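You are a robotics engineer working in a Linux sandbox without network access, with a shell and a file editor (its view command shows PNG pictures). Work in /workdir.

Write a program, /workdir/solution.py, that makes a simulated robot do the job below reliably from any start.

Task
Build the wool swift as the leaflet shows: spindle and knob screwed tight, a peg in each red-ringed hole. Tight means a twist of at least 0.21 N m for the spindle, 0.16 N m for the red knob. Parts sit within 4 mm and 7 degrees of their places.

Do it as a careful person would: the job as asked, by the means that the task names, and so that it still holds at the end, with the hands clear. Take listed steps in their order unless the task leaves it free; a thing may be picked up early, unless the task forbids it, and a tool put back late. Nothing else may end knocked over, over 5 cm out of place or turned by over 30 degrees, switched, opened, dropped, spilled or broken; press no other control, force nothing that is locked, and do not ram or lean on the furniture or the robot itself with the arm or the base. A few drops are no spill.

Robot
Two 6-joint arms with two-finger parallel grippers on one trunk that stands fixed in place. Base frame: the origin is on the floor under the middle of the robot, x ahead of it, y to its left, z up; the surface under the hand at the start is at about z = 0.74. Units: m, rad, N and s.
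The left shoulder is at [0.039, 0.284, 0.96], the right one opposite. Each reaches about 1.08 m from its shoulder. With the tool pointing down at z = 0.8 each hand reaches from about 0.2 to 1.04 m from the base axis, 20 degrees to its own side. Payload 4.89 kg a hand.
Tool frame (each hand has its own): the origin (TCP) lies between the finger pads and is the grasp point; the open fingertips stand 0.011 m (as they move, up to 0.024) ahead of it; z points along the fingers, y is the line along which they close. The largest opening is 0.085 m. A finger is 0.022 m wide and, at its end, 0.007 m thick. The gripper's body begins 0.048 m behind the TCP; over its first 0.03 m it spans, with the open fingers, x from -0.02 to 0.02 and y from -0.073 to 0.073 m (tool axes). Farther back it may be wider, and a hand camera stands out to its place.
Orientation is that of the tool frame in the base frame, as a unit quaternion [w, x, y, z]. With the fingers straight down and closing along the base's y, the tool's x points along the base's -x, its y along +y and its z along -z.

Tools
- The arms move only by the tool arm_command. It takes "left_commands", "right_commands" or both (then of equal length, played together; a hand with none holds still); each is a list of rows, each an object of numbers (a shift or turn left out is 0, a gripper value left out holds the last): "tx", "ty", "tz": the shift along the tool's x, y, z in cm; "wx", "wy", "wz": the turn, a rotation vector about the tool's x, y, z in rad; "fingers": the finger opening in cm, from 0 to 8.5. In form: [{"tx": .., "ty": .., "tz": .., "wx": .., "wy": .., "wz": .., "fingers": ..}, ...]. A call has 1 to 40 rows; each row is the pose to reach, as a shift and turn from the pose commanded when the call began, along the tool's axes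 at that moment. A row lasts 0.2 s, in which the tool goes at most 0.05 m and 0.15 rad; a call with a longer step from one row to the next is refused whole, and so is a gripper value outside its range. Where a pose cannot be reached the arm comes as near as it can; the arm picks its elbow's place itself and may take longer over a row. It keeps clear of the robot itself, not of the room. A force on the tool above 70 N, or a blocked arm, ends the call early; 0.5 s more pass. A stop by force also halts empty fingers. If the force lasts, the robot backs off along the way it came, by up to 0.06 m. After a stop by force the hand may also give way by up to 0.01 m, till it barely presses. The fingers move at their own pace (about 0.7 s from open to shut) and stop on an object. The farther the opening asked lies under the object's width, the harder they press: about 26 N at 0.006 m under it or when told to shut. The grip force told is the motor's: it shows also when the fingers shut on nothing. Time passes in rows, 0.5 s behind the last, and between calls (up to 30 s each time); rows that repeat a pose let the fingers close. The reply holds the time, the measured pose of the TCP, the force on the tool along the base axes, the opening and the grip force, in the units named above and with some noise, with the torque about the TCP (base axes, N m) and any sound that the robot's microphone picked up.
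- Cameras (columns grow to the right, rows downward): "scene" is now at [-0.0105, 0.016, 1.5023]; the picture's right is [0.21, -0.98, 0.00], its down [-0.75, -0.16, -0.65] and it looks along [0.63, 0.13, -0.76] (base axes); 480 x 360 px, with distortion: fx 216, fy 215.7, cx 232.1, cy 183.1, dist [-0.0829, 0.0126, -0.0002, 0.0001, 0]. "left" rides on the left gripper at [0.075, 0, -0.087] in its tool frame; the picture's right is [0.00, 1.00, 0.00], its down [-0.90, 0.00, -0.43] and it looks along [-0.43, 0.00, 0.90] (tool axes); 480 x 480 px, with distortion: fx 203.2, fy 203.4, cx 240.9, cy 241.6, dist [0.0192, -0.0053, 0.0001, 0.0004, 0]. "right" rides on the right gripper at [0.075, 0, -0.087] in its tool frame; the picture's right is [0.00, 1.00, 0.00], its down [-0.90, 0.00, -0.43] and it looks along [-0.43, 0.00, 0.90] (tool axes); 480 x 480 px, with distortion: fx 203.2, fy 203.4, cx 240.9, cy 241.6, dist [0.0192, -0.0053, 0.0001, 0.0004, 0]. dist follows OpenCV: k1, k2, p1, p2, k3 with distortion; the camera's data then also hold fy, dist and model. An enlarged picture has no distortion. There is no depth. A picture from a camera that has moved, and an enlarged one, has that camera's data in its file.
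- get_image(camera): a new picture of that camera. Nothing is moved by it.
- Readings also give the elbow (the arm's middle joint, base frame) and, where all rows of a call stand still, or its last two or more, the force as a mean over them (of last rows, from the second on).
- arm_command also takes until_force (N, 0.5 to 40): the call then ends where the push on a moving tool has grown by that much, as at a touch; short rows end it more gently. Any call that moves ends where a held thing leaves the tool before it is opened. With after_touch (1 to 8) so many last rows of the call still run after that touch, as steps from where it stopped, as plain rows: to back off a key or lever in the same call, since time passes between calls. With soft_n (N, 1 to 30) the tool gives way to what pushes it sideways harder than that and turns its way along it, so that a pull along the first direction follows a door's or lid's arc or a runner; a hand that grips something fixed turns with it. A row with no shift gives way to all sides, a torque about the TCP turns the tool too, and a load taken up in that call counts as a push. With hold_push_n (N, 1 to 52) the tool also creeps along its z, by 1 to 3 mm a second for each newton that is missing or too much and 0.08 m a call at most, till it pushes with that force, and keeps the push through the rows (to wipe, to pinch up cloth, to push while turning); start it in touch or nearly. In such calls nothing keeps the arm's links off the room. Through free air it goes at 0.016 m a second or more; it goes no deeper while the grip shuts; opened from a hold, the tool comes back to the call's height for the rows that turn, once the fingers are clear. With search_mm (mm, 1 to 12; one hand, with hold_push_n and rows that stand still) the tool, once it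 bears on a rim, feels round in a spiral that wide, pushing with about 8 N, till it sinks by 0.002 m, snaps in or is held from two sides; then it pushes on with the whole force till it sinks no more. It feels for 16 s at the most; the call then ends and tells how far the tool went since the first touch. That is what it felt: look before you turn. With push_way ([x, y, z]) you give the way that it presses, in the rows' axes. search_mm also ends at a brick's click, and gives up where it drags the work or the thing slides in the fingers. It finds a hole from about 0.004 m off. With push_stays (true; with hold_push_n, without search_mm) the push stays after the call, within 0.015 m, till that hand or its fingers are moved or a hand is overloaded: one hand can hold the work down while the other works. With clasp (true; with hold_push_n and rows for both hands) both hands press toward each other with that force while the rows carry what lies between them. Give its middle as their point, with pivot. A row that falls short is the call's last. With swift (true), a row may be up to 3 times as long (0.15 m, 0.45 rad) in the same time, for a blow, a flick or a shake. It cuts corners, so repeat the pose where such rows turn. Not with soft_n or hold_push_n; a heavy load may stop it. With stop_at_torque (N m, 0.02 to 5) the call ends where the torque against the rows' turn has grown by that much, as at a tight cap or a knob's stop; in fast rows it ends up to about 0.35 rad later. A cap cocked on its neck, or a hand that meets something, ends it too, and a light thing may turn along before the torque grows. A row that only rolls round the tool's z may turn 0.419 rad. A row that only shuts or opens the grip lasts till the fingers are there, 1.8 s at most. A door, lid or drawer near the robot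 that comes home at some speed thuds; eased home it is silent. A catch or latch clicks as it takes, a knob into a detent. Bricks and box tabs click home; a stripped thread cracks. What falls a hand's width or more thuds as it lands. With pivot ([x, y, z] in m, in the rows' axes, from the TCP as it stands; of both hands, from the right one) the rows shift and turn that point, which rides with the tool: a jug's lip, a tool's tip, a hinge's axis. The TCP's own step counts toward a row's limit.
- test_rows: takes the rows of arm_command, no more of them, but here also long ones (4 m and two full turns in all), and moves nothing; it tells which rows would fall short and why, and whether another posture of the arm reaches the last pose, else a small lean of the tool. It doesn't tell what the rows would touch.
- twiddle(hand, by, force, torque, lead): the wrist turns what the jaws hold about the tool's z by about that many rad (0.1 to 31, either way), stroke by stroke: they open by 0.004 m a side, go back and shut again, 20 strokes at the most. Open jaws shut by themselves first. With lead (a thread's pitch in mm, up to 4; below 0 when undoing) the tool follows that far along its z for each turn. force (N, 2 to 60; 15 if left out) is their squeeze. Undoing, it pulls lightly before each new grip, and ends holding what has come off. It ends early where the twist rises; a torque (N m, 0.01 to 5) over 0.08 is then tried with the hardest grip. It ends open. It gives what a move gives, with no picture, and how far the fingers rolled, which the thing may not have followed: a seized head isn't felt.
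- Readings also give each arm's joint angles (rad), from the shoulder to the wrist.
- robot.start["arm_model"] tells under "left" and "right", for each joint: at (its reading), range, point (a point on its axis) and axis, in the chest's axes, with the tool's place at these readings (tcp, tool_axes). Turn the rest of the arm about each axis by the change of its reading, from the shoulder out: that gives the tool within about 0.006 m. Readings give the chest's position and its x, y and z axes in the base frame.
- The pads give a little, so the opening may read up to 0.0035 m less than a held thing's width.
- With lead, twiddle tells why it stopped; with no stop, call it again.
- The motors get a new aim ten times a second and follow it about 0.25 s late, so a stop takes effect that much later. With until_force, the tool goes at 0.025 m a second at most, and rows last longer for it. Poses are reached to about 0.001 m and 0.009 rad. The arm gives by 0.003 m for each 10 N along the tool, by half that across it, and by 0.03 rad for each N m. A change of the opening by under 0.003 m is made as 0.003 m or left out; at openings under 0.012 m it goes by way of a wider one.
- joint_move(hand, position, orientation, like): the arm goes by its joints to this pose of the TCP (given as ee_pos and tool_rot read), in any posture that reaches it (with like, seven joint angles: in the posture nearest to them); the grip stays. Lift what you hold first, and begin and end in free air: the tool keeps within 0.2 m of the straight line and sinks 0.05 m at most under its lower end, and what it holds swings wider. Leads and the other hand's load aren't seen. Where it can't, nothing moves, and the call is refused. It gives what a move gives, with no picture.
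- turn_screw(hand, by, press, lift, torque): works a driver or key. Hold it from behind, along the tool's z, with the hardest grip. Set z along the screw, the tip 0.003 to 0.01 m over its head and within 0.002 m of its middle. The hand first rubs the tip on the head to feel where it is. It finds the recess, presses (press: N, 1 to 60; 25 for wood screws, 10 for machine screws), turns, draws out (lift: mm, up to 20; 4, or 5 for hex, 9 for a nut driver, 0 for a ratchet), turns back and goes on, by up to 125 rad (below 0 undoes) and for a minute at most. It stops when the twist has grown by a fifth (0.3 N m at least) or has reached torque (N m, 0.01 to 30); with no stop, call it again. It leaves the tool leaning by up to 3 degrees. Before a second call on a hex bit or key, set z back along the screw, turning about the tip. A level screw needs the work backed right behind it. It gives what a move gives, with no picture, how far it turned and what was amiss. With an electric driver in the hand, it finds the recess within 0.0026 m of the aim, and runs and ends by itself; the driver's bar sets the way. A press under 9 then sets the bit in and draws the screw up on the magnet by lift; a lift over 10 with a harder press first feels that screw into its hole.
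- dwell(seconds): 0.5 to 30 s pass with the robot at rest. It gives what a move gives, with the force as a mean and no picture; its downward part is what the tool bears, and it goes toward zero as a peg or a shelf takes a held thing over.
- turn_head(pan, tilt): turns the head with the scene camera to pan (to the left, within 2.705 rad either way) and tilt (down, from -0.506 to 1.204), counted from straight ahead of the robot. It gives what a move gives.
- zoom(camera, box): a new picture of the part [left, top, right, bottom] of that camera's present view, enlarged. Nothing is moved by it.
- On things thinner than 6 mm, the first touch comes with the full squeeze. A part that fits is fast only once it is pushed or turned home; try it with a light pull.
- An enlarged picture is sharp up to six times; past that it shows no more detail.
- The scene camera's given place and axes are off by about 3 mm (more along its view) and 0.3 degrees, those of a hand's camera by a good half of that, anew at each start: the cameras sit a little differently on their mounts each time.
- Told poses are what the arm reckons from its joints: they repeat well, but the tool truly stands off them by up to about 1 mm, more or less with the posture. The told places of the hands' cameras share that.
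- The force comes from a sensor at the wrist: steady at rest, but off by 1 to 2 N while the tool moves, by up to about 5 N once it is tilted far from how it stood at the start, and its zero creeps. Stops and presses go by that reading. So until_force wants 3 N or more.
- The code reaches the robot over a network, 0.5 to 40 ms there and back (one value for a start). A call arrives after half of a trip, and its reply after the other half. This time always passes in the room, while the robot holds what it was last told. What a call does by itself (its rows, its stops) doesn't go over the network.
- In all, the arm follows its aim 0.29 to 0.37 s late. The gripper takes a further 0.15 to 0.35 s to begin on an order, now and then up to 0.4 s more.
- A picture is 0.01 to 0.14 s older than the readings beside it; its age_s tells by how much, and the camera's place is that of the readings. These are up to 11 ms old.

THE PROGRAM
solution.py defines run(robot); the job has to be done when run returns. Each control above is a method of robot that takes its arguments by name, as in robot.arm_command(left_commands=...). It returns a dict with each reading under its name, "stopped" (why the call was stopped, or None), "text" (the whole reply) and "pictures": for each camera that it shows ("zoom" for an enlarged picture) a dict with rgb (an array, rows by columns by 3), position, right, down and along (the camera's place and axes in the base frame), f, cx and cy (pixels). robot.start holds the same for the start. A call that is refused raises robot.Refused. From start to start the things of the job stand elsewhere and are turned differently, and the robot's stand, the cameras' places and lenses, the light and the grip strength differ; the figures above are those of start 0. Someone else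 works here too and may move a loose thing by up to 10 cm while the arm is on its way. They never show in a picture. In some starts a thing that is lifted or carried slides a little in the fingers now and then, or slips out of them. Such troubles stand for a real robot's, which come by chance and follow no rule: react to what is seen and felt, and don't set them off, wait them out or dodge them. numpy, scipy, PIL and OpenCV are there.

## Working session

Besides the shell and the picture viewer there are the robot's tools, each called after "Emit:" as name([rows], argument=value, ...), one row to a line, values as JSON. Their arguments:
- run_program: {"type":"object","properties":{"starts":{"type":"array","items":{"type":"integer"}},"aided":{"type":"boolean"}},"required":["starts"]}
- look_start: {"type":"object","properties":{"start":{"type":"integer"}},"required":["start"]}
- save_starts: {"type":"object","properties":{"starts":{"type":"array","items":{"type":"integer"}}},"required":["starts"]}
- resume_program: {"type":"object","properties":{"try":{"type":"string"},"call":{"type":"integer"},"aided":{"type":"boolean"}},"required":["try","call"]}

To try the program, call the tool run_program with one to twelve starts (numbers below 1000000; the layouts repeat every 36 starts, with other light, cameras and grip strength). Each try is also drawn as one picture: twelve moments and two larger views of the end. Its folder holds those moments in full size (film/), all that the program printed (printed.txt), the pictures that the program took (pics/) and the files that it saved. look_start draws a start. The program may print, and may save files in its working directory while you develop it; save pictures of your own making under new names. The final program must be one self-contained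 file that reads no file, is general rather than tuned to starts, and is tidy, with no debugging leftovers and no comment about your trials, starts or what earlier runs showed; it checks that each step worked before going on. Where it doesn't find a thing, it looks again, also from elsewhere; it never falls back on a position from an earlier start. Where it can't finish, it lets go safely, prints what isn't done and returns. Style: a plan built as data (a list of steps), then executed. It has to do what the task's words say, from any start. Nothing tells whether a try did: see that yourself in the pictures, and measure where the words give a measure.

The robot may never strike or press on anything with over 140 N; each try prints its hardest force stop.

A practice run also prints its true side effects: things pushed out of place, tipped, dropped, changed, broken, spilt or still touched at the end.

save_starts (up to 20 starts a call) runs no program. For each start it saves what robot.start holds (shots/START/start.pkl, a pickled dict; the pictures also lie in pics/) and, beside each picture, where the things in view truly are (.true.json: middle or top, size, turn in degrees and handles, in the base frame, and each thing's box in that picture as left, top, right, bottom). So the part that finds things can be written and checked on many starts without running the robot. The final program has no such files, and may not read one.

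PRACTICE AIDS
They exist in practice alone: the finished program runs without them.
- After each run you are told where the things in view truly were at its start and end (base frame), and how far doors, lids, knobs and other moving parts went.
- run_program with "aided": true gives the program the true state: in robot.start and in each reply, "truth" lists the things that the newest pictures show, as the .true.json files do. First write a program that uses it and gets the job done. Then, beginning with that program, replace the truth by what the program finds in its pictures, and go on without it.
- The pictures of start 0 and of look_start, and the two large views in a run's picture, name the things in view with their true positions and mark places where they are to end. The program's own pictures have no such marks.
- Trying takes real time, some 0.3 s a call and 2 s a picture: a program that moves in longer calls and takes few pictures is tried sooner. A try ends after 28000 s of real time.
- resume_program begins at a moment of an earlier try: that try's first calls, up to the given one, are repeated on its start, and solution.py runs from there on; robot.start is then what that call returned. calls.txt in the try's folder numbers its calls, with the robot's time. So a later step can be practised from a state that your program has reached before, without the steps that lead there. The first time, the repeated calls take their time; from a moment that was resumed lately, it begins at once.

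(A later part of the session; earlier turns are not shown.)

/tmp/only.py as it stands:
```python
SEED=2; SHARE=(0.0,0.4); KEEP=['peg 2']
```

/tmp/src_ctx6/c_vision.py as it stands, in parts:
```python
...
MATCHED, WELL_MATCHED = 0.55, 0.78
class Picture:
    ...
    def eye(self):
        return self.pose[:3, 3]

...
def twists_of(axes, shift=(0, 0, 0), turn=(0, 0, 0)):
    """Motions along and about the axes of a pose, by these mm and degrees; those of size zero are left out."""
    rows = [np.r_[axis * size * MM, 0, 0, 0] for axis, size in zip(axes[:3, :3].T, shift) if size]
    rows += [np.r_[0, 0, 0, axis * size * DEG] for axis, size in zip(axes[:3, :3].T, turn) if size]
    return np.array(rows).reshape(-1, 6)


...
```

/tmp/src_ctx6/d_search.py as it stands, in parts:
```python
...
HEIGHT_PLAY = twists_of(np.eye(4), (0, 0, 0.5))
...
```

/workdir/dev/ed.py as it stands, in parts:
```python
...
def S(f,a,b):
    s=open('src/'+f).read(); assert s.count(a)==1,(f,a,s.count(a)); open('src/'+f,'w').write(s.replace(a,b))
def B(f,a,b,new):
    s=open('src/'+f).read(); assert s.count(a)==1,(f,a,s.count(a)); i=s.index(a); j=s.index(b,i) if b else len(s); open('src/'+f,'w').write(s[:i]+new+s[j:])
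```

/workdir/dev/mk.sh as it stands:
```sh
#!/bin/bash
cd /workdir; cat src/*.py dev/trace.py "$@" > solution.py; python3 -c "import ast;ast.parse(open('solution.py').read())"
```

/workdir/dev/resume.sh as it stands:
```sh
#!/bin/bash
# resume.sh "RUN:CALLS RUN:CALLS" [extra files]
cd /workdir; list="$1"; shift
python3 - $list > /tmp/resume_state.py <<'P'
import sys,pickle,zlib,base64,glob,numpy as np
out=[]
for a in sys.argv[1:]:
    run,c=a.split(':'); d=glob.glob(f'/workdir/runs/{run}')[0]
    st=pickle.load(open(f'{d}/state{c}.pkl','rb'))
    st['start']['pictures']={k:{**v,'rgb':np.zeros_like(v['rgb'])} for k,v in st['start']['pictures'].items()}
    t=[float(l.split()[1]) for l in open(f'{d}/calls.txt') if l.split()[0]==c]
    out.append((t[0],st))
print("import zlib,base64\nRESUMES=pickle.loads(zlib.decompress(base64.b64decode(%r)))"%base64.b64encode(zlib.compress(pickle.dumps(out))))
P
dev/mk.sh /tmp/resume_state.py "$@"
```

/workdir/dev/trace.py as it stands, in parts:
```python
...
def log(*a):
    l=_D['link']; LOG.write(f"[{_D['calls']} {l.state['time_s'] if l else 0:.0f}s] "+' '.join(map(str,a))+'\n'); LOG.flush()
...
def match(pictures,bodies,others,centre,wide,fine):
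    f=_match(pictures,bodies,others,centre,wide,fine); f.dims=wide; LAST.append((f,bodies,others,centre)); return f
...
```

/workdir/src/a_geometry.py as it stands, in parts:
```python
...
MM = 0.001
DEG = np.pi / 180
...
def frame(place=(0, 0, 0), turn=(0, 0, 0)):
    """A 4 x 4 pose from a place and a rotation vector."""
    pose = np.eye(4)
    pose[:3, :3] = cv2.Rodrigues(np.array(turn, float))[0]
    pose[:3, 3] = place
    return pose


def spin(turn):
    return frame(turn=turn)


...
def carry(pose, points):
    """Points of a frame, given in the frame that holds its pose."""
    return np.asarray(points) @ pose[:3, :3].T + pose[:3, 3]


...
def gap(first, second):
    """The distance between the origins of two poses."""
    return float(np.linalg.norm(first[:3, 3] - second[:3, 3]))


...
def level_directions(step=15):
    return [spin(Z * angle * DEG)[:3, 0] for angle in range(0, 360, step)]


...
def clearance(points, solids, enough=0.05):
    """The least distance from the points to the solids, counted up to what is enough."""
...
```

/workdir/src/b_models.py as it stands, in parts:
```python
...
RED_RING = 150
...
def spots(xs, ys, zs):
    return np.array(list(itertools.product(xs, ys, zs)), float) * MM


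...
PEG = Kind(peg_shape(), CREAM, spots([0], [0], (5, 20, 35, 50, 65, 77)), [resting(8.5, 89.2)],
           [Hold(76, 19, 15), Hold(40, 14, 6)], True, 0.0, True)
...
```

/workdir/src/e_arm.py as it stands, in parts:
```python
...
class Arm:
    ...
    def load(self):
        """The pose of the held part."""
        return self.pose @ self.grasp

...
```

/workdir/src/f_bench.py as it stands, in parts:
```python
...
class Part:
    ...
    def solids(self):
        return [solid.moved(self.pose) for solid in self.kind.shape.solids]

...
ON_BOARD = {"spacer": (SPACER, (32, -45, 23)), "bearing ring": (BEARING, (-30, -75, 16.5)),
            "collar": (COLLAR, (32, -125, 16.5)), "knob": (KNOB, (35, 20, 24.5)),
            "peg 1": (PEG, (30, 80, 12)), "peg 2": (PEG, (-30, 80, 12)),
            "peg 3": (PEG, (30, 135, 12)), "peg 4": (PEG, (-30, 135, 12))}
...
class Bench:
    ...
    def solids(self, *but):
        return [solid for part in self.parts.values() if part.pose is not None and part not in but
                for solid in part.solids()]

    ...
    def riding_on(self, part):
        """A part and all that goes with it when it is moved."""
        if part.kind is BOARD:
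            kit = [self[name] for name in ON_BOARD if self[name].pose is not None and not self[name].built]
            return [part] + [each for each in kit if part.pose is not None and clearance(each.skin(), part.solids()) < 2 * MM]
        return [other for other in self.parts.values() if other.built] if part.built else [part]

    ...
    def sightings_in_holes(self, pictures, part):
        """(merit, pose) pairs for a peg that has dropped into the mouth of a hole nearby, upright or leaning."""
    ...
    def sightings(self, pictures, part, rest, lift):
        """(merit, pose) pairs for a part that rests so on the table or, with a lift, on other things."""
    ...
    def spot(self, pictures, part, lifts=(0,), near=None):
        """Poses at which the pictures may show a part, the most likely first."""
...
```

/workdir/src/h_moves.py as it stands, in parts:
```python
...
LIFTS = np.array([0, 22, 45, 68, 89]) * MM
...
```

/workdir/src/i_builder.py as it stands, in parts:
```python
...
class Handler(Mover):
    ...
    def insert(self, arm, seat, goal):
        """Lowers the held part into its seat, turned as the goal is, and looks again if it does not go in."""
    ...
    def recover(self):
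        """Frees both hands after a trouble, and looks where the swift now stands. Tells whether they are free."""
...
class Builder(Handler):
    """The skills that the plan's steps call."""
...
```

```bash
cd /workdir; ls runs | tail -3; grep -E "DROP|KEEP|>>|spot|roll|loose| NO |MOVED|STOP|plan|hit" runs/038_start11/log.txt | cut -c1-190
```

```text
037_start37
037_start38
038_start11
[265 0s]   plan peg 1 r w19/35 lean0 yaw-0 [ 0.757 -0.29   0.764] 
[268 950s]   plan peg 1 r w19/35 lean0 yaw-0 [ 0.758 -0.291  0.764] 
[275 964s] DROP peg 1 0.26 [ 0.604 -0.138  0.824]
[275 964s] >> Trouble: TEST. 
[287 987s] >> Looking for the peg 1. 
[294 1002s]   spot peg 1 p8-11 5s [ 0.679 -0.118  0.748] err(-0.0 -1.4 -0.0) tilt89; [ 0.601 -0.095  0.748] err(-11.7 2.2 -0.0) tilt89; 
[294 1002s]   plan peg 1 r w14/30 lean36 yaw164 [ 0.679 -0.118  0.748] 
[296 1013s]   track ov012 peg 1 NO 0.60/107 (-0.6 0.7 0.6) (0.0) err(-0.0 -1.4 -0.0) tilt89 colour 1.00
[296 1013s]   loose peg 1 True 0.83 tilt 91 err(-0.5 -0.8 0.4) tilt89
[296 1013s]   plan peg 1 r w14/30 lean36 yaw164 [ 0.679 -0.117  0.75 ] 
[310 1042s] >> Done: put in peg 1. (wall 1111 cpu 12)
[310 1042s]   plan peg 2 r w19/35 lean0 yaw-0 [ 0.757 -0.23   0.764] 
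[312 1047s]   plan peg 2 r w19/35 lean0 yaw-0 [ 0.758 -0.231  0.764] 
[318 1062s] KEEP peg 2
[318 1062s] >> Trouble: TEST. 
[325 1077s]   feel r 4 hit (0.4 0.2 3.0) F [0 2 1]
[337 1101s]   plan peg 2 r w19/35 lean0 yaw-0 [ 0.759 -0.231  0.764] 
[340 1112s]   plan peg 2 r w19/35 lean0 yaw-0 [ 0.758 -0.231  0.764] 
[354 1139s] >> Done: put in peg 2. (wall 1192 cpu 21)
[354 1139s]   plan peg 3 r w19/35 lean0 yaw-0 [ 0.813 -0.291  0.764] 
[356 1145s]   plan peg 3 r w19/35 lean0 yaw-0 [ 0.814 -0.291  0.764] 
[363 1161s] DROP peg 3 0.27 [ 0.741 -0.109  0.908]
[363 1161s] >> Trouble: TEST. 
[375 1184s] >> Looking for the peg 3. 
[382 1200s]   spot peg 3 p35-38 6s [ 0.795 -0.141  0.748] err(0.6 -1.5 -0.0) tilt89; [ 0.748 -0.076  0.748] err(-6.1 7.8 -0.0) tilt89; 
[382 1200s]   plan peg 3 r w19/35 lean36 yaw126 [ 0.795 -0.141  0.748] 
[384 1211s]   track ov039 peg 3 NO 0.70/117 (-1.2 1.8 0.6) (-0.0) err(0.6 -1.5 -0.0) tilt89 colour 1.00
[384 1211s]   loose peg 3 True 0.90 tilt 90 err(0.1 -0.7 -0.2) tilt89
[384 1211s]   plan peg 3 r w19/35 lean36 yaw126 [ 0.794 -0.141  0.749] 
[398 1240s] >> Done: put in peg 3. (wall 1279 cpu 38)
[398 1240s]   plan peg 4 r w19/35 lean0 yaw-0 [ 0.813 -0.231  0.764] 
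[400 1245s]   plan peg 4 r w19/35 lean0 yaw-0 [ 0.814 -0.231  0.764] 
[407 1261s] DROP peg 4 0.27 [ 0.584 -0.057  0.861]
[407 1261s] >> Trouble: TEST. 
[419 1285s] >> Looking for the peg 4. 
[426 1300s]   spot peg 4 p50-53 5s [ 0.62  -0.084  0.748] err(0.5 -2.0 -0.0) tilt89; [ 0.555 -0.035  0.748] err(-9.2 5.1 -0.0) tilt89; 
[426 1300s]   plan peg 4 r w14/30 lean0 yaw144 [ 0.62  -0.084  0.748] VIA [ 0.42 -0.1 ]
[428 1331s]   plan peg 4 r w14/30 lean0 yaw144 [ 0.62  -0.083  0.748] VIA [ 0.42 -0.1 ]
[437 1376s]   feel r 4 hit (0.2 -0.8 11.5) F [0 1 0]
[439 1379s]   plan peg 4 r w19/35 lean36 yaw-90 [ 0.423 -0.101  0.748] 
[441 1382s]   track ov057 peg 4 NO 0.75/117 (0.2 -1.6 0.8) (0.0) err(-0.7 -0.3 -0.0) tilt89 colour 1.00
[441 1382s]   loose peg 4 True 0.90 tilt 90 err(-0.4 -1.3 0.2) tilt89
[441 1382s]   plan peg 4 r w19/35 lean36 yaw-90 [ 0.424 -0.102  0.749] 
[452 1406s]   feel r 4 hit (-0.3 0.2 8.6) F [1 3 2]
[457 1412s] >> Done: put in peg 4. (wall 1461 cpu 96)
[459 1416s] >> Done: check the arms' angle. (wall 1463 cpu 96)
[460 1423s] >> Done: move the hands clear. (wall 1467 cpu 96)
```

```bash
cd /workdir && echo "SEED=3; SHARE=(0.0,0.14)" > /tmp/only.py && dev/resume.sh "032_start11:265 033_start19:250" /tmp/only.py dev/drop.py && cat > dev/ls.sh <<'E'
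#!/bin/bash
cd /workdir; d=$(ls -d runs/${1:-*} | tail -1); echo $d
grep -E "DROP|KEEP|>>|spot|roll|loose|MOVED|STOP|NONE|VIA|CRASH|Error" $d/log.txt | grep -v "Trouble: TEST" | cut -c1-${2:-150} | head -${3:-70}
E
chmod +x dev/ls.sh
```

```text
(no output)
```

Emit:
resume_program(try="032_start11", call=265, aided=true)

```text
start 11: the program ran to its end; ended at 1390 s after 203 calls; force stops 0; side effects: none; picture: runs/039_start11/film.png
truly, at the start (base frame, m): lower foot middle [0.632, 0.093, 0.753], turned 119.0 degrees; upper foot middle [0.791, -0.132, 0.753], turned 2.0 degrees; wooden spacer middle [0.634, -0.293, 0.775], turned -90.0 degrees; bearing ring middle [0.603, -0.231, 0.768], turned -90.0 degrees; dark arm middle [0.817, 0.286, 0.749], turned -10.0 degrees; pale arm middle [0.75, 0.479, 0.749], turned -30.0 degrees; brass collar middle [0.554, -0.294, 0.768], turned -90.0 degrees; peg middle [0.813, -0.23, 0.798], turned -90.0 degrees; peg middle [0.814, -0.29, 0.798], turned -90.0 degrees; peg middle [0.758, -0.23, 0.798], turned -90.0 degrees; peg middle [0.759, -0.29, 0.798], turned -90.0 degrees; spindle middle [0.788, 0.034, 0.753], turned -148.0 degrees; red knob middle [0.699, -0.296, 0.776], turned -90.0 degrees; parts board middle [0.678, -0.261, 0.752], turned -90.0 degrees
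truly, at the end (base frame, m): lower foot middle [0.506, 0.115, 0.753], turned -136.0 degrees; upper foot middle [0.505, 0.115, 0.753], turned -46.0 degrees; dark arm middle [0.506, 0.115, 0.82], turned -92.0 degrees; pale arm middle [0.506, 0.114, 0.82], turned -1.0 degrees; brass collar middle [0.506, 0.115, 0.833], turned -47.0 degrees; peg middle [0.356, 0.118, 0.863], turned -148.0 degrees; peg middle [0.656, 0.111, 0.863], turned -50.0 degrees; peg middle [0.51, 0.265, 0.863], turned -63.0 degrees; peg middle [0.502, -0.035, 0.863], turned -60.0 degrees; red knob middle [0.506, 0.115, 0.852], turned -55.0 degrees; lavender basket middle [0.67, -0.845, 0.775], turned -90.0 degrees
4 troubles; [468 1390s] >> Done: move the hands clear. (wall 414 cpu 75)
```

```bash
/workdir/dev/ls.sh
```

```text
runs/039_start11
[275 963s] DROP peg 1 0.05 [ 0.682 -0.214  0.824]
[287 987s] >> Looking for the peg 1. 
[294 1002s]   spot peg 1 p8-11 6s [ 0.756 -0.292  0.764] err(-0.8 -1.0 0.4); [0.676 0.159 0.748] err(-116.0 391.4 -49.0); 
[310 1039s] >> Done: put in peg 1. (wall 80 cpu 13)
[319 1057s] DROP peg 2 0.01 [ 0.704 -0.124  0.824]
[331 1081s] >> Looking for the peg 2. 
[338 1096s]   spot peg 2 p23-26 6s [ 0.756 -0.231  0.764] err(-0.7 -1.5 0.3); [0.643 0.142 0.748] err(173.1 175.9 -114.0); 
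[354 1134s] >> Done: put in peg 2. (wall 162 cpu 27)
[363 1155s] DROP peg 3 0.01 [ 0.798 -0.255  0.908]
[375 1178s] >> Looking for the peg 3. 
[382 1192s]   spot peg 3 p38-41 8s [ 0.814 -0.292  0.764] err(-0.0 -1.4 0.5); [ 0.755 -0.322  0.772] err(-24.4 -29.1 -25.0); 
[387 1212s]   loose peg 3 True 0.94 tilt 4 err(-1.5 -0.8 -1.4)
[396 1230s] >> Done: put in peg 3. (wall 248 cpu 47)
[405 1250s] DROP peg 4 0.14 [ 0.641 -0.101  0.824]
[417 1274s] >> Looking for the peg 4. 
[424 1288s]   spot peg 4 p53-56 5s [ 0.687 -0.135  0.748] err(-0.2 -1.7 -0.0) tilt89; [ 0.623 -0.086  0.748] err(-9.6 5.4 -0.0) tilt89; 
[424 1288s]   plan peg 4 r w14/30 lean0 yaw143 [ 0.687 -0.135  0.748] VIA [ 0.56 -0.1 ]
[426 1305s]   plan peg 4 r w14/30 lean0 yaw143 [ 0.687 -0.134  0.748] VIA [ 0.56 -0.1 ]
[429 1316s]   loose peg 4 True 0.78 tilt 89 err(-0.1 -1.4 -0.1) tilt89
[465 1379s] >> Done: put in peg 4. (wall 408 cpu 75)
[467 1384s] >> Done: check the arms' angle. (wall 411 cpu 75)
[468 1390s] >> Done: move the hands clear. (wall 414 cpu 75)
```

```bash
cd /workdir && echo "SEED=4; SHARE=(0.08,0.2)" > /tmp/only.py && dev/resume.sh "032_start11:265 033_start19:250" /tmp/only.py dev/drop.py
```

```text
(no output)
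```

Emit:
resume_program(try="032_start11", call=265, aided=true)

```text
start 11: the program ran to its end; ended at 1431 s after 210 calls; force stops 0; side effects: none; picture: runs/040_start11/film.png
truly, at the start (base frame, m): lower foot middle [0.632, 0.093, 0.753], turned 119.0 degrees; upper foot middle [0.791, -0.132, 0.753], turned 2.0 degrees; wooden spacer middle [0.634, -0.293, 0.775], turned -90.0 degrees; bearing ring middle [0.603, -0.231, 0.768], turned -90.0 degrees; dark arm middle [0.817, 0.286, 0.749], turned -10.0 degrees; pale arm middle [0.75, 0.479, 0.749], turned -30.0 degrees; brass collar middle [0.554, -0.294, 0.768], turned -90.0 degrees; peg middle [0.813, -0.23, 0.798], turned -90.0 degrees; peg middle [0.814, -0.29, 0.798], turned -90.0 degrees; peg middle [0.758, -0.23, 0.798], turned -90.0 degrees; peg middle [0.759, -0.29, 0.798], turned -90.0 degrees; spindle middle [0.788, 0.034, 0.753], turned -148.0 degrees; red knob middle [0.699, -0.296, 0.776], turned -90.0 degrees; parts board middle [0.678, -0.261, 0.752], turned -90.0 degrees
truly, at the end (base frame, m): lower foot middle [0.505, 0.115, 0.753], turned -136.0 degrees; upper foot middle [0.505, 0.115, 0.753], turned -46.0 degrees; dark arm middle [0.506, 0.115, 0.82], turned -91.0 degrees; pale arm middle [0.506, 0.115, 0.82], turned -1.0 degrees; brass collar middle [0.506, 0.115, 0.833], turned -46.0 degrees; peg middle [0.356, 0.117, 0.863], turned -130.0 degrees; peg middle [0.655, 0.112, 0.863], turned -60.0 degrees; peg middle [0.508, 0.265, 0.863], turned -157.0 degrees; peg middle [0.503, -0.035, 0.863], turned 6.0 degrees; red knob middle [0.505, 0.115, 0.852], turned -55.0 degrees; lavender basket middle [0.67, -0.845, 0.775], turned -90.0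 degrees
6 troubles; [475 1432s] >> Done: move the hands clear. (wall 426 cpu 73)
```

```bash
/workdir/dev/ls.sh
```

```text
runs/040_start11
[275 964s] DROP peg 1 0.15 [ 0.63  -0.163  0.824]
[287 987s] >> Looking for the peg 1. 
[294 1002s]   spot peg 1 p8-11 5s [ 0.727 -0.023  0.748] err(-1.3 -1.1 -0.0) tilt89; [ 0.647 -0.018  0.748] err(-12.5 -0.3 -0.0) tilt89; 
[296 1014s]   loose peg 1 True 0.95 tilt 90 err(-0.7 -1.2 0.6) tilt89
[309 1041s] >> Done: put in peg 1. (wall 80 cpu 12)
[318 1060s] DROP peg 2 0.13 [ 0.668 -0.055  0.824]
[330 1084s] >> Looking for the peg 2. 
[337 1100s]   spot peg 2 p23-26 5s [ 0.678 -0.055  0.748] err(-5.6 9.7 -0.0) tilt89; [ 0.712 -0.129  0.748] err(0.0 -1.3 -0.0) tilt89; 
[339 1114s]   loose peg 2 False 0.32 tilt 89 err(-5.6 9.7 -0.0) tilt89
[339 1114s] >> Trouble: the peg 2 is not seen where it was expected. 
[356 1158s] >> Done: put in peg 2. (wall 172 cpu 26)
[366 1184s] DROP peg 3 0.11 [ 0.785 -0.218  0.908]
[378 1207s] >> Looking for the peg 3. 
[385 1222s]   spot peg 3 p39-42 8s [ 0.811 -0.291  0.764] err(-1.2 -1.1 0.1); [ 0.831 -0.245  0.772] err(16.0 10.2 -25.0); 
[401 1262s] >> Done: put in peg 3. (wall 261 cpu 45)
[410 1282s] DROP peg 4 0.16 [ 0.641 -0.102  0.825]
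[422 1306s] >> Looking for the peg 4. 
[429 1320s]   spot peg 4 p54-57 6s [ 0.648 -0.099  0.748] err(-9.2 5.5 -0.0) tilt89; [ 0.712 -0.148  0.748] err(0.3 -1.1 -0.0) tilt89; 
[431 1334s]   loose peg 4 False 0.34 tilt 89 err(-9.2 5.5 -0.0) tilt89
[431 1334s] >> Trouble: the peg 4 is not seen where it was expected. 
[431 1334s]   plan peg 4 r w14/30 lean0 yaw142 [ 0.712 -0.148  0.748] VIA [ 0.56 -0.1 ]
[434 1348s]   plan peg 4 r w14/30 lean0 yaw142 [ 0.712 -0.148  0.748] VIA [ 0.56 -0.1 ]
[437 1359s]   loose peg 4 True 0.76 tilt 89 err(1.2 -1.3 -0.6) tilt89
[472 1421s] >> Done: put in peg 4. (wall 420 cpu 73)
[474 1425s] >> Done: check the arms' angle. (wall 423 cpu 73)
[475 1432s] >> Done: move the hands clear. (wall 426 cpu 73)
```

```bash
cd /workdir && python3 - <<'E'
import pickle,numpy as np
f='runs/037_start37/state491.pkl'; st=pickle.load(open(f,'rb'))
p=np.eye(4); p[:3,3]=(0.757,-0.074,0.884)
st['parts']['peg 1']=(None,False); st['lost']['peg 1']=p; st['words']='Done: set the arms between the feet.'
pickle.dump(st,open(f,'wb'))
E
cat > /tmp/rec.py <<'E'

_init=Builder.__init__
def _i(s,robot):
    _init(s,robot)
    for a in s.arms:
        if a.opening<0.002: a.open_to=0.04
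    s.recover()
Builder.__init__=_i
E
dev/resume.sh "037_start37:491" /tmp/rec.py
```

```text
(no output)
```

Emit:
resume_program(try="037_start37", call=491, aided=true)

```text
start 37: the program ran to its end; ended at 2285 s after 293 calls; force stops 0; side effects: none; picture: runs/041_start37/film.png
truly, at the start (base frame, m): lower foot middle [0.813, 0.265, 0.753], turned -166.0 degrees; upper foot middle [0.719, 0.091, 0.753], turned -34.0 degrees; wooden spacer middle [0.669, -0.144, 0.775], turned -90.0 degrees; bearing ring middle [0.638, -0.082, 0.768], turned -90.0 degrees; dark arm middle [0.878, 0.43, 0.749], turned 9.0 degrees; pale arm middle [0.822, 0.638, 0.749], turned 5.0 degrees; brass collar middle [0.589, -0.145, 0.768], turned -90.0 degrees; peg middle [0.848, -0.081, 0.798], turned -90.0 degrees; peg middle [0.849, -0.141, 0.798], turned -90.0 degrees; peg middle [0.793, -0.081, 0.798], turned -90.0 degrees; peg middle [0.794, -0.141, 0.798], turned -90.0 degrees; spindle middle [0.842, -0.254, 0.753], turned -178.0 degrees; red knob middle [0.734, -0.146, 0.776], turned -90.0 degrees; parts board middle [0.713, -0.112, 0.752], turned -90.0 degrees
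truly, at the end (base frame, m): lower foot middle [0.495, 0.128, 0.753], turned 134.0 degrees; upper foot middle [0.495, 0.128, 0.753], turned 44.0 degrees; dark arm middle [0.495, 0.128, 0.82], turned 0.0 degrees; pale arm middle [0.495, 0.128, 0.82], turned -91.0 degrees; brass collar middle [0.495, 0.128, 0.833], turned -46.0 degrees; peg middle [0.493, -0.022, 0.863], turned -73.0 degrees; peg middle [0.498, 0.278, 0.864], turned -30.0 degrees; peg middle [0.646, 0.127, 0.863], turned -62.0 degrees; peg middle [0.774, -0.141, 0.804], turned -79.0 degrees; red knob middle [0.495, 0.128, 0.852], turned -114.0 degrees; sieve plate middle [0.66, -0.83, 0.752], turned -90.0 degrees; lavender basket middle [0.72, -0.745, 0.775], turned -90.0 degrees
26 troubles; [784 2285s] >> Not done: put in peg 2; check the arms' angle; move the hands clear.
```

```bash
/workdir/dev/ls.sh
```

```text
runs/041_start37
[503 1550s] >> Looking for the peg 1. 
[510 1565s]   spot peg 1 p6-9 7s [ 0.642 -0.04   0.748] err(-0.9 -0.6 -0.0) tilt89; [ 0.564 -0.02   0.748] err(-11.4 2.0 -0.0) tilt89; 
[510 1565s]   plan NONE peg 1 [ 0.642 -0.04   0.748]
[512 1577s]   plan NONE peg 1 [ 0.642 -0.04   0.748]
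[512 1577s]   roll peg 1 right (2.8 11.4 -0.0) err(-0.4 -0.4 -0.0) tilt89
[516 1589s]   plan peg 1 r w19/28 lean0 yaw166 [ 0.644 -0.034  0.748] VIA [0.71 0.05]
[518 1600s]   loose peg 1 True 0.77 tilt 90 err(1.6 -0.0 0.4) tilt89
[518 1600s]   plan peg 1 r w19/28 lean0 yaw167 [ 0.645 -0.033  0.749] VIA [0.71 0.05]
[543 1664s] >> Done: put in peg 1. (wall 1510 cpu 28)
[543 1664s] >> Looking for the peg 2. 
[550 1680s]   spot peg 2 p18-21 7s [0.754 0.189 0.748] err(77.5 45.2 -114.0); [0.701 0.157 0.748] err(82.8 49.6 -114.0); 
[550 1680s]   plan peg 2 l w14/30 lean0 yaw-152 [0.754 0.189 0.748] VIA [0.61 0.3 ]
[553 1703s]   loose peg 2 False 0.12 tilt 89 err(77.5 45.2 -114.0)
[553 1703s] >> Trouble: the peg 2 is not seen where it was expected. 
[556 1713s]   loose peg 2 False 0.08 tilt 89 err(82.8 49.6 -114.0)
[556 1713s] >> Trouble: the peg 2 is not seen where it was expected. 
[558 1715s]   loose peg 2 False 0.10 tilt 89 err(66.8 39.6 -114.0)
[558 1715s] >> Trouble: the peg 2 is not seen where it was expected. 
[571 1735s]   spot peg 2 p25-32 10s [ 0.497 -0.028  0.838] err(-158.1 -167.9 6.5); [ 0.357 -0.012  0.748] err(-323.4 -139.3 -114.0); 
[573 1750s]   loose peg 2 False 0.56 tilt 25 err(-158.1 -167.9 6.5)
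[573 1750s] >> Trouble: the peg 2 is not seen where it was expected. 
[577 1766s]   loose peg 2 False 0.20 tilt 89 err(-323.4 -139.3 -114.0)
[577 1766s] >> Trouble: the peg 2 is not seen where it was expected. 
[577 1766s]   plan NONE peg 2 [0.528 0.024 0.748]
[579 1774s]   loose peg 2 False 0.00 tilt 89 err(-120.0 -138.2 -114.0)
[579 1774s] >> Trouble: the peg 2 is not seen where it was expected. 
[596 1807s]   spot peg 2 p36-45 11s [ 0.494 -0.022  0.838] err(-159.5 -136.8 6.4); [ 1.148 -0.329  0.748] err(273.7 -164.7 -49.0); 
[598 1824s]   loose peg 2 False 0.49 tilt 26 err(-159.5 -136.8 6.4)
[598 1824s] >> Trouble: the peg 2 is not seen where it was expected. 
[598 1824s]   plan NONE peg 2 [ 1.148 -0.329  0.748]
[598 1824s] >> Trouble: the left arm does not reach far enough. 
[601 1836s]   loose peg 2 False 0.08 tilt 89 err(-119.3 -192.9 -114.0)
[601 1836s] >> Trouble: the peg 2 is not seen where it was expected. 
[601 1836s] >> Trouble: the peg 2 was not found. 
[612 1859s] >> Looking for the peg 2. 
[619 1874s]   spot peg 2 p53-56 7s [0.363 0.054 0.748] err(-317.4 -74.0 -114.0); [0.677 0.146 0.748] err(60.9 36.0 -114.0); 
[623 1896s]   loose peg 2 False 0.19 tilt 89 err(-317.4 -74.0 -114.0)
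[623 1896s] >> Trouble: the peg 2 is not seen where it was expected. 
[626 1909s]   loose peg 2 False 0.11 tilt 89 err(60.9 36.0 -114.0)
[626 1909s] >> Trouble: the peg 2 is not seen where it was expected. 
[629 1920s]   loose peg 2 False 0.18 tilt 89 err(-158.9 -278.6 -55.0) tilt25
[629 1920s] >> Trouble: the peg 2 is not seen where it was expected. 
[643 1942s]   spot peg 2 p60-67 10s [ 0.358 -0.012  0.748] err(-322.7 -139.3 -114.0); [0.528 0.024 0.748] err(-120.3 -138.2 -114.0); 
[647 1967s]   loose peg 2 False 0.21 tilt 89 err(-322.7 -139.3 -114.0)
[647 1967s] >> Trouble: the peg 2 is not seen where it was expected. 
[647 1967s]   plan NONE peg 2 [0.528 0.024 0.748]
[649 1976s]   loose peg 2 False 0.00 tilt 89 err(-120.3 -138.2 -114.0)
[649 1976s] >> Trouble: the peg 2 is not seen where it was expected. 
[649 1976s]   plan peg 2 l w19/35 lean24 yaw179 [0.357 0.413 0.748] VIA [0.43 0.35]
[652 1988s]   loose peg 2 False 0.46 tilt 89 err(-323.2 285.1 -114.0)
[652 1988s] >> Trouble: the peg 2 is not seen where it was expected. 
[670 2024s]   spot peg 2 p71-80 11s [ 1.149 -0.329  0.748] err(273.0 -165.8 -49.0); [ 0.496 -0.029  0.839] err(-149.9 -169.4 7.8); 
[670 2024s]   plan NONE peg 2 [ 1.149 -0.329  0.748]
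[670 2024s] >> Trouble: the right arm does not reach far enough. 
[672 2042s]   loose peg 2 False 0.35 tilt 21 err(-149.9 -169.4 7.8)
[672 2042s] >> Trouble: the peg 2 is not seen where it was expected. 
[672 2042s]   plan NONE peg 2 [ 1.157 -0.35   0.748]
[672 2042s] >> Trouble: the left arm does not reach far enough. 
[672 2042s] >> Trouble: the peg 2 was not found. 
[700 2100s] >> Done: put in peg 3. (wall 1860 cpu 112)
[716 2129s] >> Done: put in peg 4. (wall 1889 cpu 114)
[716 2129s] >> Looking for the peg 2. 
[722 2136s]   spot peg 2 p95-98 5s [0.363 0.055 0.748] err(-164.0 76.5 -114.0); [0.697 0.154 0.748] err(79.4 47.1 -114.0); 
[726 2157s]   loose peg 2 False 0.34 tilt 89 err(-164.0 76.5 -114.0)
[726 2157s] >> Trouble: the peg 2 is not seen where it was expected. 
[729 2170s]   loose peg 2 False 0.02 tilt 89 err(79.4 47.1 -114.0)
[729 2170s] >> Trouble: the peg 2 is not seen where it was expected. 
[731 2179s]   loose peg 2 False 0.13 tilt 89 err(-140.2 125.2 -114.0)
[731 2179s] >> Trouble: the peg 2 is not seen where it was expected. 
[744 2200s]   spot peg 2 p102-109 8s [ 0.521 -0.055  0.748] err(30.2 1.2 -114.0); [0.527 0.024 0.748] err(31.0 11.4 -114.0); 
```

```bash
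cd /workdir && python3 - <<'E'
import sys; sys.path.insert(0,'dev')
from ed import *
B('f_bench.py','    def sightings_in_holes(','    def sightings(self','''    def sightings_in_holes(self, pictures, part):
        """(merit, pose) pairs for a peg that has dropped into the mouth of a free hole, upright or leaning."""
        board, bars = self["parts board"], (self["dark arm"], self["pale arm"])
        holes = [board.pose @ frame(np.array(place) * MM) for kind, place in ON_BOARD.values() if kind is PEG]
        holes += [bar.pose @ frame(np.array([x, 0, 9]) * MM) for bar in bars for x in (RED_RING, -RED_RING)]
        leans = [np.eye(4)] + [spin(axis * 25 * DEG) @ frame(Z * 10 * MM) for axis in level_directions(45)]
        others, twists = self.solids(part), twists_of(np.eye(4), (2, 2, 0), (9, 9, 0))
        for hole in holes:
            if clearance(carry(hole, PEG.spots[2:]), others) > 0:
                poses = [hole @ lean for lean in leans]
                fits = [match(pictures, [(PEG.shape, pose)], others, hole[:3, 3], twists, HEIGHT_PLAY) for pose in poses]
                found, pose = max(zip(fits, poses), key=lambda pair: pair[0].support)
                if found.support > MATCHED:
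                    yield found.support, found.motion @ pose

''')
S('h_moves.py','''        known, on_board = part.pose, part in self.bench.riding_on(board)
''','''        known, on_board, tried = part.pose, part in self.bench.riding_on(board), []
''')
S('h_moves.py','''            for part.pose in self.bench.spot(pictures, part, LIFTS, last)[:3]:
                yield
''','''            guesses = self.bench.spot(pictures, part, LIFTS, last)
            fresh = (pose for pose in guesses if all(gap(pose, old) > 6 * MM or pose[:3, 2] @ old[:3, 2] < 0.9 for old in tried))
            for part.pose in itertools.islice(fresh, 3):
                tried.append(part.pose)
                yield
''')
E
cd dev; python3 p3.py; cd ..; echo "UNTIL='set the red knob'" > /tmp/u.py; dev/resume.sh "037_start37:229" /tmp/u.py /tmp/rec.py; python3 dev/lint.py | grep -v "unused local"
```

```text
peg 1 0.85 [ 0.775 -0.141  0.804] tilt 25 1.00
2.3s [array([ 0.775, -0.141,  0.804]), array([ 0.694, -0.422,  0.749]), array([ 0.835, -0.056,  0.773])]
peg 1 0.87 [ 0.777 -0.142  0.803] tilt 28 1.00
4.6s [array([ 0.777, -0.142,  0.803]), array([ 0.443, -0.422,  0.749]), array([ 0.593, -0.058,  0.773])]
peg 2 0.70 [ 0.774 -0.141  0.805] tilt 23 0.34
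peg 2 0.64 [ 0.812 -0.08   0.804] tilt 25 0.70
peg 2 0.57 [0.643 0.103 0.871] tilt 25 0.00
peg 2 0.58 [0.344 0.113 0.866] tilt 30 0.22
4.1s [array([ 0.61 , -0.032,  0.749]), array([ 0.613, -0.032,  0.749]), array([ 0.774, -0.141,  0.805])]
unknown attributes ['Refused', 'start', 'x']
long lines 22 of 2117
```

Emit:
resume_program(try="037_start37", call=229, aided=true)

```text
start 37: the program ran to its end; ended at 863 s after 58 calls; force stops 0; side effects: none; picture: runs/042_start37/film.png
truly, at the start (base frame, m): lower foot middle [0.813, 0.265, 0.753], turned -166.0 degrees; upper foot middle [0.719, 0.091, 0.753], turned -34.0 degrees; wooden spacer middle [0.669, -0.144, 0.775], turned -90.0 degrees; bearing ring middle [0.638, -0.082, 0.768], turned -90.0 degrees; dark arm middle [0.878, 0.43, 0.749], turned 9.0 degrees; pale arm middle [0.822, 0.638, 0.749], turned 5.0 degrees; brass collar middle [0.589, -0.145, 0.768], turned -90.0 degrees; peg middle [0.848, -0.081, 0.798], turned -90.0 degrees; peg middle [0.849, -0.141, 0.798], turned -90.0 degrees; peg middle [0.793, -0.081, 0.798], turned -90.0 degrees; peg middle [0.794, -0.141, 0.798], turned -90.0 degrees; spindle middle [0.842, -0.254, 0.753], turned -178.0 degrees; red knob middle [0.734, -0.146, 0.776], turned -90.0 degrees; parts board middle [0.713, -0.112, 0.752], turned -90.0 degrees
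truly, at the end (base frame, m): lower foot middle [0.493, 0.13, 0.753], turned 134.0 degrees; upper foot middle [0.493, 0.13, 0.753], turned 44.0 degrees; dark arm middle [0.493, 0.13, 0.82], turned 0.0 degrees; pale arm middle [0.493, 0.129, 0.82], turned -90.0 degrees; brass collar middle [0.493, 0.13, 0.833], turned -45.0 degrees; peg middle [0.848, -0.081, 0.798], turned -90.0 degrees; peg middle [0.849, -0.141, 0.798], turned -90.0 degrees; peg middle [0.793, -0.081, 0.798], turned -90.0 degrees; peg middle [0.794, -0.141, 0.798], turned -90.0 degrees; red knob middle [0.493, 0.13, 0.86], turned -12.0 degrees; parts board middle [0.713, -0.112, 0.752], turned -90.0 degrees; sieve plate middle [0.66, -0.83, 0.752], turned -90.0 degrees; lavender basket middle [0.72, -0.745, 0.775], turned -90.0 degrees
0 troubles; [287 863s] >> Done: set the red knob on the spindle. (wall 716 cpu 55)
```

```bash
cd /workdir; cut -c1-150 $(ls -d runs/* | tail -1)/log.txt | grep -v "lower foot" | head -50
```

```text
[241 711s] >> Looking for the knob. 
[248 726s]   spot knob p6-9 9s [0.627 0.043 0.752] err(1.3 -1.1 -0.5) tilt180; [0.627 0.043 0.752] err(1.3 -1.2 -0.5) tilt180; 
[248 726s]   plan knob r w34/50 lean53 yaw-45 [0.627 0.043 0.752] VIA [0.71 0.05]
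[250 754s]   track ov010 knob OK 0.82/83 (0.3 0.3 0.6) (0.0) err(1.6 -0.8 -0.5) tilt180 
[250 754s]   plan knob r w34/50 lean53 yaw-45 [0.628 0.043 0.752] VIA [0.71 0.05]
[252 769s]   feel r 4 free (-0.3 0.1 -0.2) F [ 0 -1  2]
[253 769s]   track ov011 knob OK 0.86/83 (0.3 -0.3 1.2) (0.0) err(1.9 -1.1 -0.5) tilt180 
[254 771s]   shut r (34.1) 44.4
[257 779s]   grasp ov012 knob 0.85/75 (2.9 -0.5 -0.0) (0.0 0.2 0.0) err(-1.5 -1.5 0.4) tilt90
[258 782s]   feel r 4 hit (0.0 -0.1 12.1) F [1 0 0]
[260 785s]   plan knob l w34/43 lean53 yaw30 [0.707 0.05  0.757] VIA [0.71 0.05]
[263 804s]   track ov013 knob NO 0.66/66 (3.4 -3.0 -0.4) (0.8) err(-2.2 0.9 0.0) tilt89 colour 1.00
[263 804s]   loose knob True 0.83 tilt 87 err(0.8 -2.1 -1.7) tilt89
[263 804s]   plan knob l w34/50 lean46 yaw30 [0.71  0.047 0.755] VIA [0.71 0.2 ]
[265 821s]   feel l 4 free (0.7 -0.3 0.5) F [ 1 -1 -1]
[266 821s]   track ov014 knob OK 0.81/66 (0.0 0.2 -1.4) (-0.1) err(0.8 -1.9 -1.7) tilt89 
[267 823s]   shut l (33.5) 44.7
[270 832s]   grasp ov015 knob 0.93/55 (-0.3 0.2 0.2) (-0.1 -1.6 0.1) err(0.8 -1.4 0.1) tilt2
[271 836s]   feel l 4 hit (0.4 -0.5 14.8) F [-2  0  1]
[273 839s]   plan knob l w34/50 lean0 yaw-75 [0.707 0.2   0.752] 
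[275 844s]   track ov016 knob OK 0.95/71 (-1.2 -0.2 0.2) (0.0) err(1.0 -0.6 0.5) 
[275 844s]   plan knob l w34/50 lean0 yaw-75 [0.706 0.199 0.752] 
[277 848s]   feel l 4 free (-0.4 0.2 -0.0) F [-1  0  0]
[278 848s]   track ov017 knob OK 1.00/71 (0.3 -0.3 -0.6) (0.0) err(1.3 -0.9 0.5) 
[279 851s]   shut l (34.1) 45.6
[282 857s]   grasp ov018 knob 0.89/64 (0.4 -0.7 0.0) (-0.0 0.5 0.0) err(0.1 -0.7 0.2)
[282 857s]   track ov018 pale arm OK 0.99/88 (1.5 0.0 -0.4) (-0.2) err(1.8 -1.3 -0.0) yaw-0.1 
[284 860s]   feel l 4 hit (-0.9 0.1 3.2) F [-1  1  0]
[287 863s]   track ov019 pale arm OK 1.00/102 (-0.4 -0.4 -0.2) (0.1) err(1.4 -0.6 -0.0) yaw-0.0 
[287 863s]   track ov019 knob OK 0.96/71 (-0.3 0.1 0.1) (0.0) err(0.7 -1.5 -0.3) 
[287 863s] >> Done: set the red knob on the spindle. (wall 716 cpu 55)
```

```bash
cd /workdir && awk 'length>120{print FILENAME":"FNR": "$0}' src/*.py
```

```text
src/c_vision.py:9:     """One picture with its camera's pose, corrected once its mount is known, and the solids of the hand that took it."""
src/c_vision.py:39:         for solids, margin, ends in ((own, -0.25 * MM, points), (others, 0.8 * MM, nearer), (self.hand, 1.5 * MM, points)):
src/d_search.py:61:         cells = np.clip(np.rint((points[:, :2] - self.LOW) / self.CELL).astype(int), 0, np.array(self.steepness.shape) - 1)
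src/d_search.py:149:     middle, ring = (np.median(picture.colours(picture.pixels(face + radius * np.array(level_directions(45)))[None])[..., 0])
src/d_search.py:175:         near = [max(near, key=lambda picture: picture.shows(carry(pose, kind.spots)).sum() + unit(picture.eye - pose[:3, 3])[2])]
src/e_arm.py:81:         """How awkward a tool pose is; infinite if it, or the place just above it, is out of reach or under the other arm."""
src/f_bench.py:84:             return [part] + [each for each in kit if part.pose is not None and clearance(each.skin(), part.solids()) < 2 * MM]
src/f_bench.py:122:                 fits = [match(pictures, [(PEG.shape, pose)], others, hole[:3, 3], twists, HEIGHT_PLAY) for pose in poses]
src/f_bench.py:138:         guesses = itertools.islice((pose for pose in guesses if self.may_rest(part, pose)), 8 if is_lost and not lift else 4)
src/f_bench.py:208:         tall = [solid for name in (*ON_BOARD, "leaflet") if self[name].pose is not None for solid in self[name].solids()]
src/f_bench.py:227:         places = itertools.product(spread(self.edges[0] + 0.12, 0.72, 0.02), spread(-0.15, 0.45, 0.02), range(0, 180, 15))
src/g_grips.py:97:                 options += [(cost + extra, (arm, hold, tool, (hold.width + gape) * MM)) for gape, extra in ((16, 0), (9, 0.8))]
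src/g_grips.py:107:             further, move = self.direct(part, part.pose, [raised(goal, LEAD_OF_TIPS) for goal in self.same_rest(part, place)])
src/g_grips.py:124:         """The next move that brings a part toward a goal, or None. A toppled ring or knob is first stood up, by quarter turns."""
src/g_grips.py:144:         """The arm, its tool pose with the shut tips on a lying part, and the stroke that rolls the part into more room."""
src/g_grips.py:170:             tool = tool_at(foot.pose[:3, 3] + outward * 0.105, flip * np.cross(Z, outward), flip * tilt * DEG, FOOT_END, TABLE)
src/g_grips.py:201:         choice = cheapest(options, lambda pair: (self.bench.squeeze(*pair, ARM_SIDE.opening, self.bench.solids()), pair))[1]
src/h_moves.py:6: SURVEYS = ((("left", 0.5, 0.5, 0, 0), ("left", 0.8, 0.5, 0, 10), ("right", 0.5, -0.15, 0, 0), ("right", 0.8, -0.15, 0, 10)),
src/h_moves.py:61:                 least = min(least, clearance(carry(pose @ arm.grasp, arm.held.kind.shape.skin[::2]), solids + [TABLE_TOP]))
src/h_moves.py:110:             fresh = (pose for pose in guesses if all(gap(pose, old) > 6 * MM or pose[:3, 2] @ old[:3, 2] < 0.9 for old in tried))
src/h_moves.py:164:         found = match([picture], [(kind.shape, part.pose)], others, middle, loose_twists(kind, part.pose, 10), HEIGHT_PLAY)
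src/i_builder.py:30:                   for radius, angles in ((1.2, (0, 120, 240, 60, 180, 300)), (2.2, range(30, 1100, 108))) for angle in angles])
```

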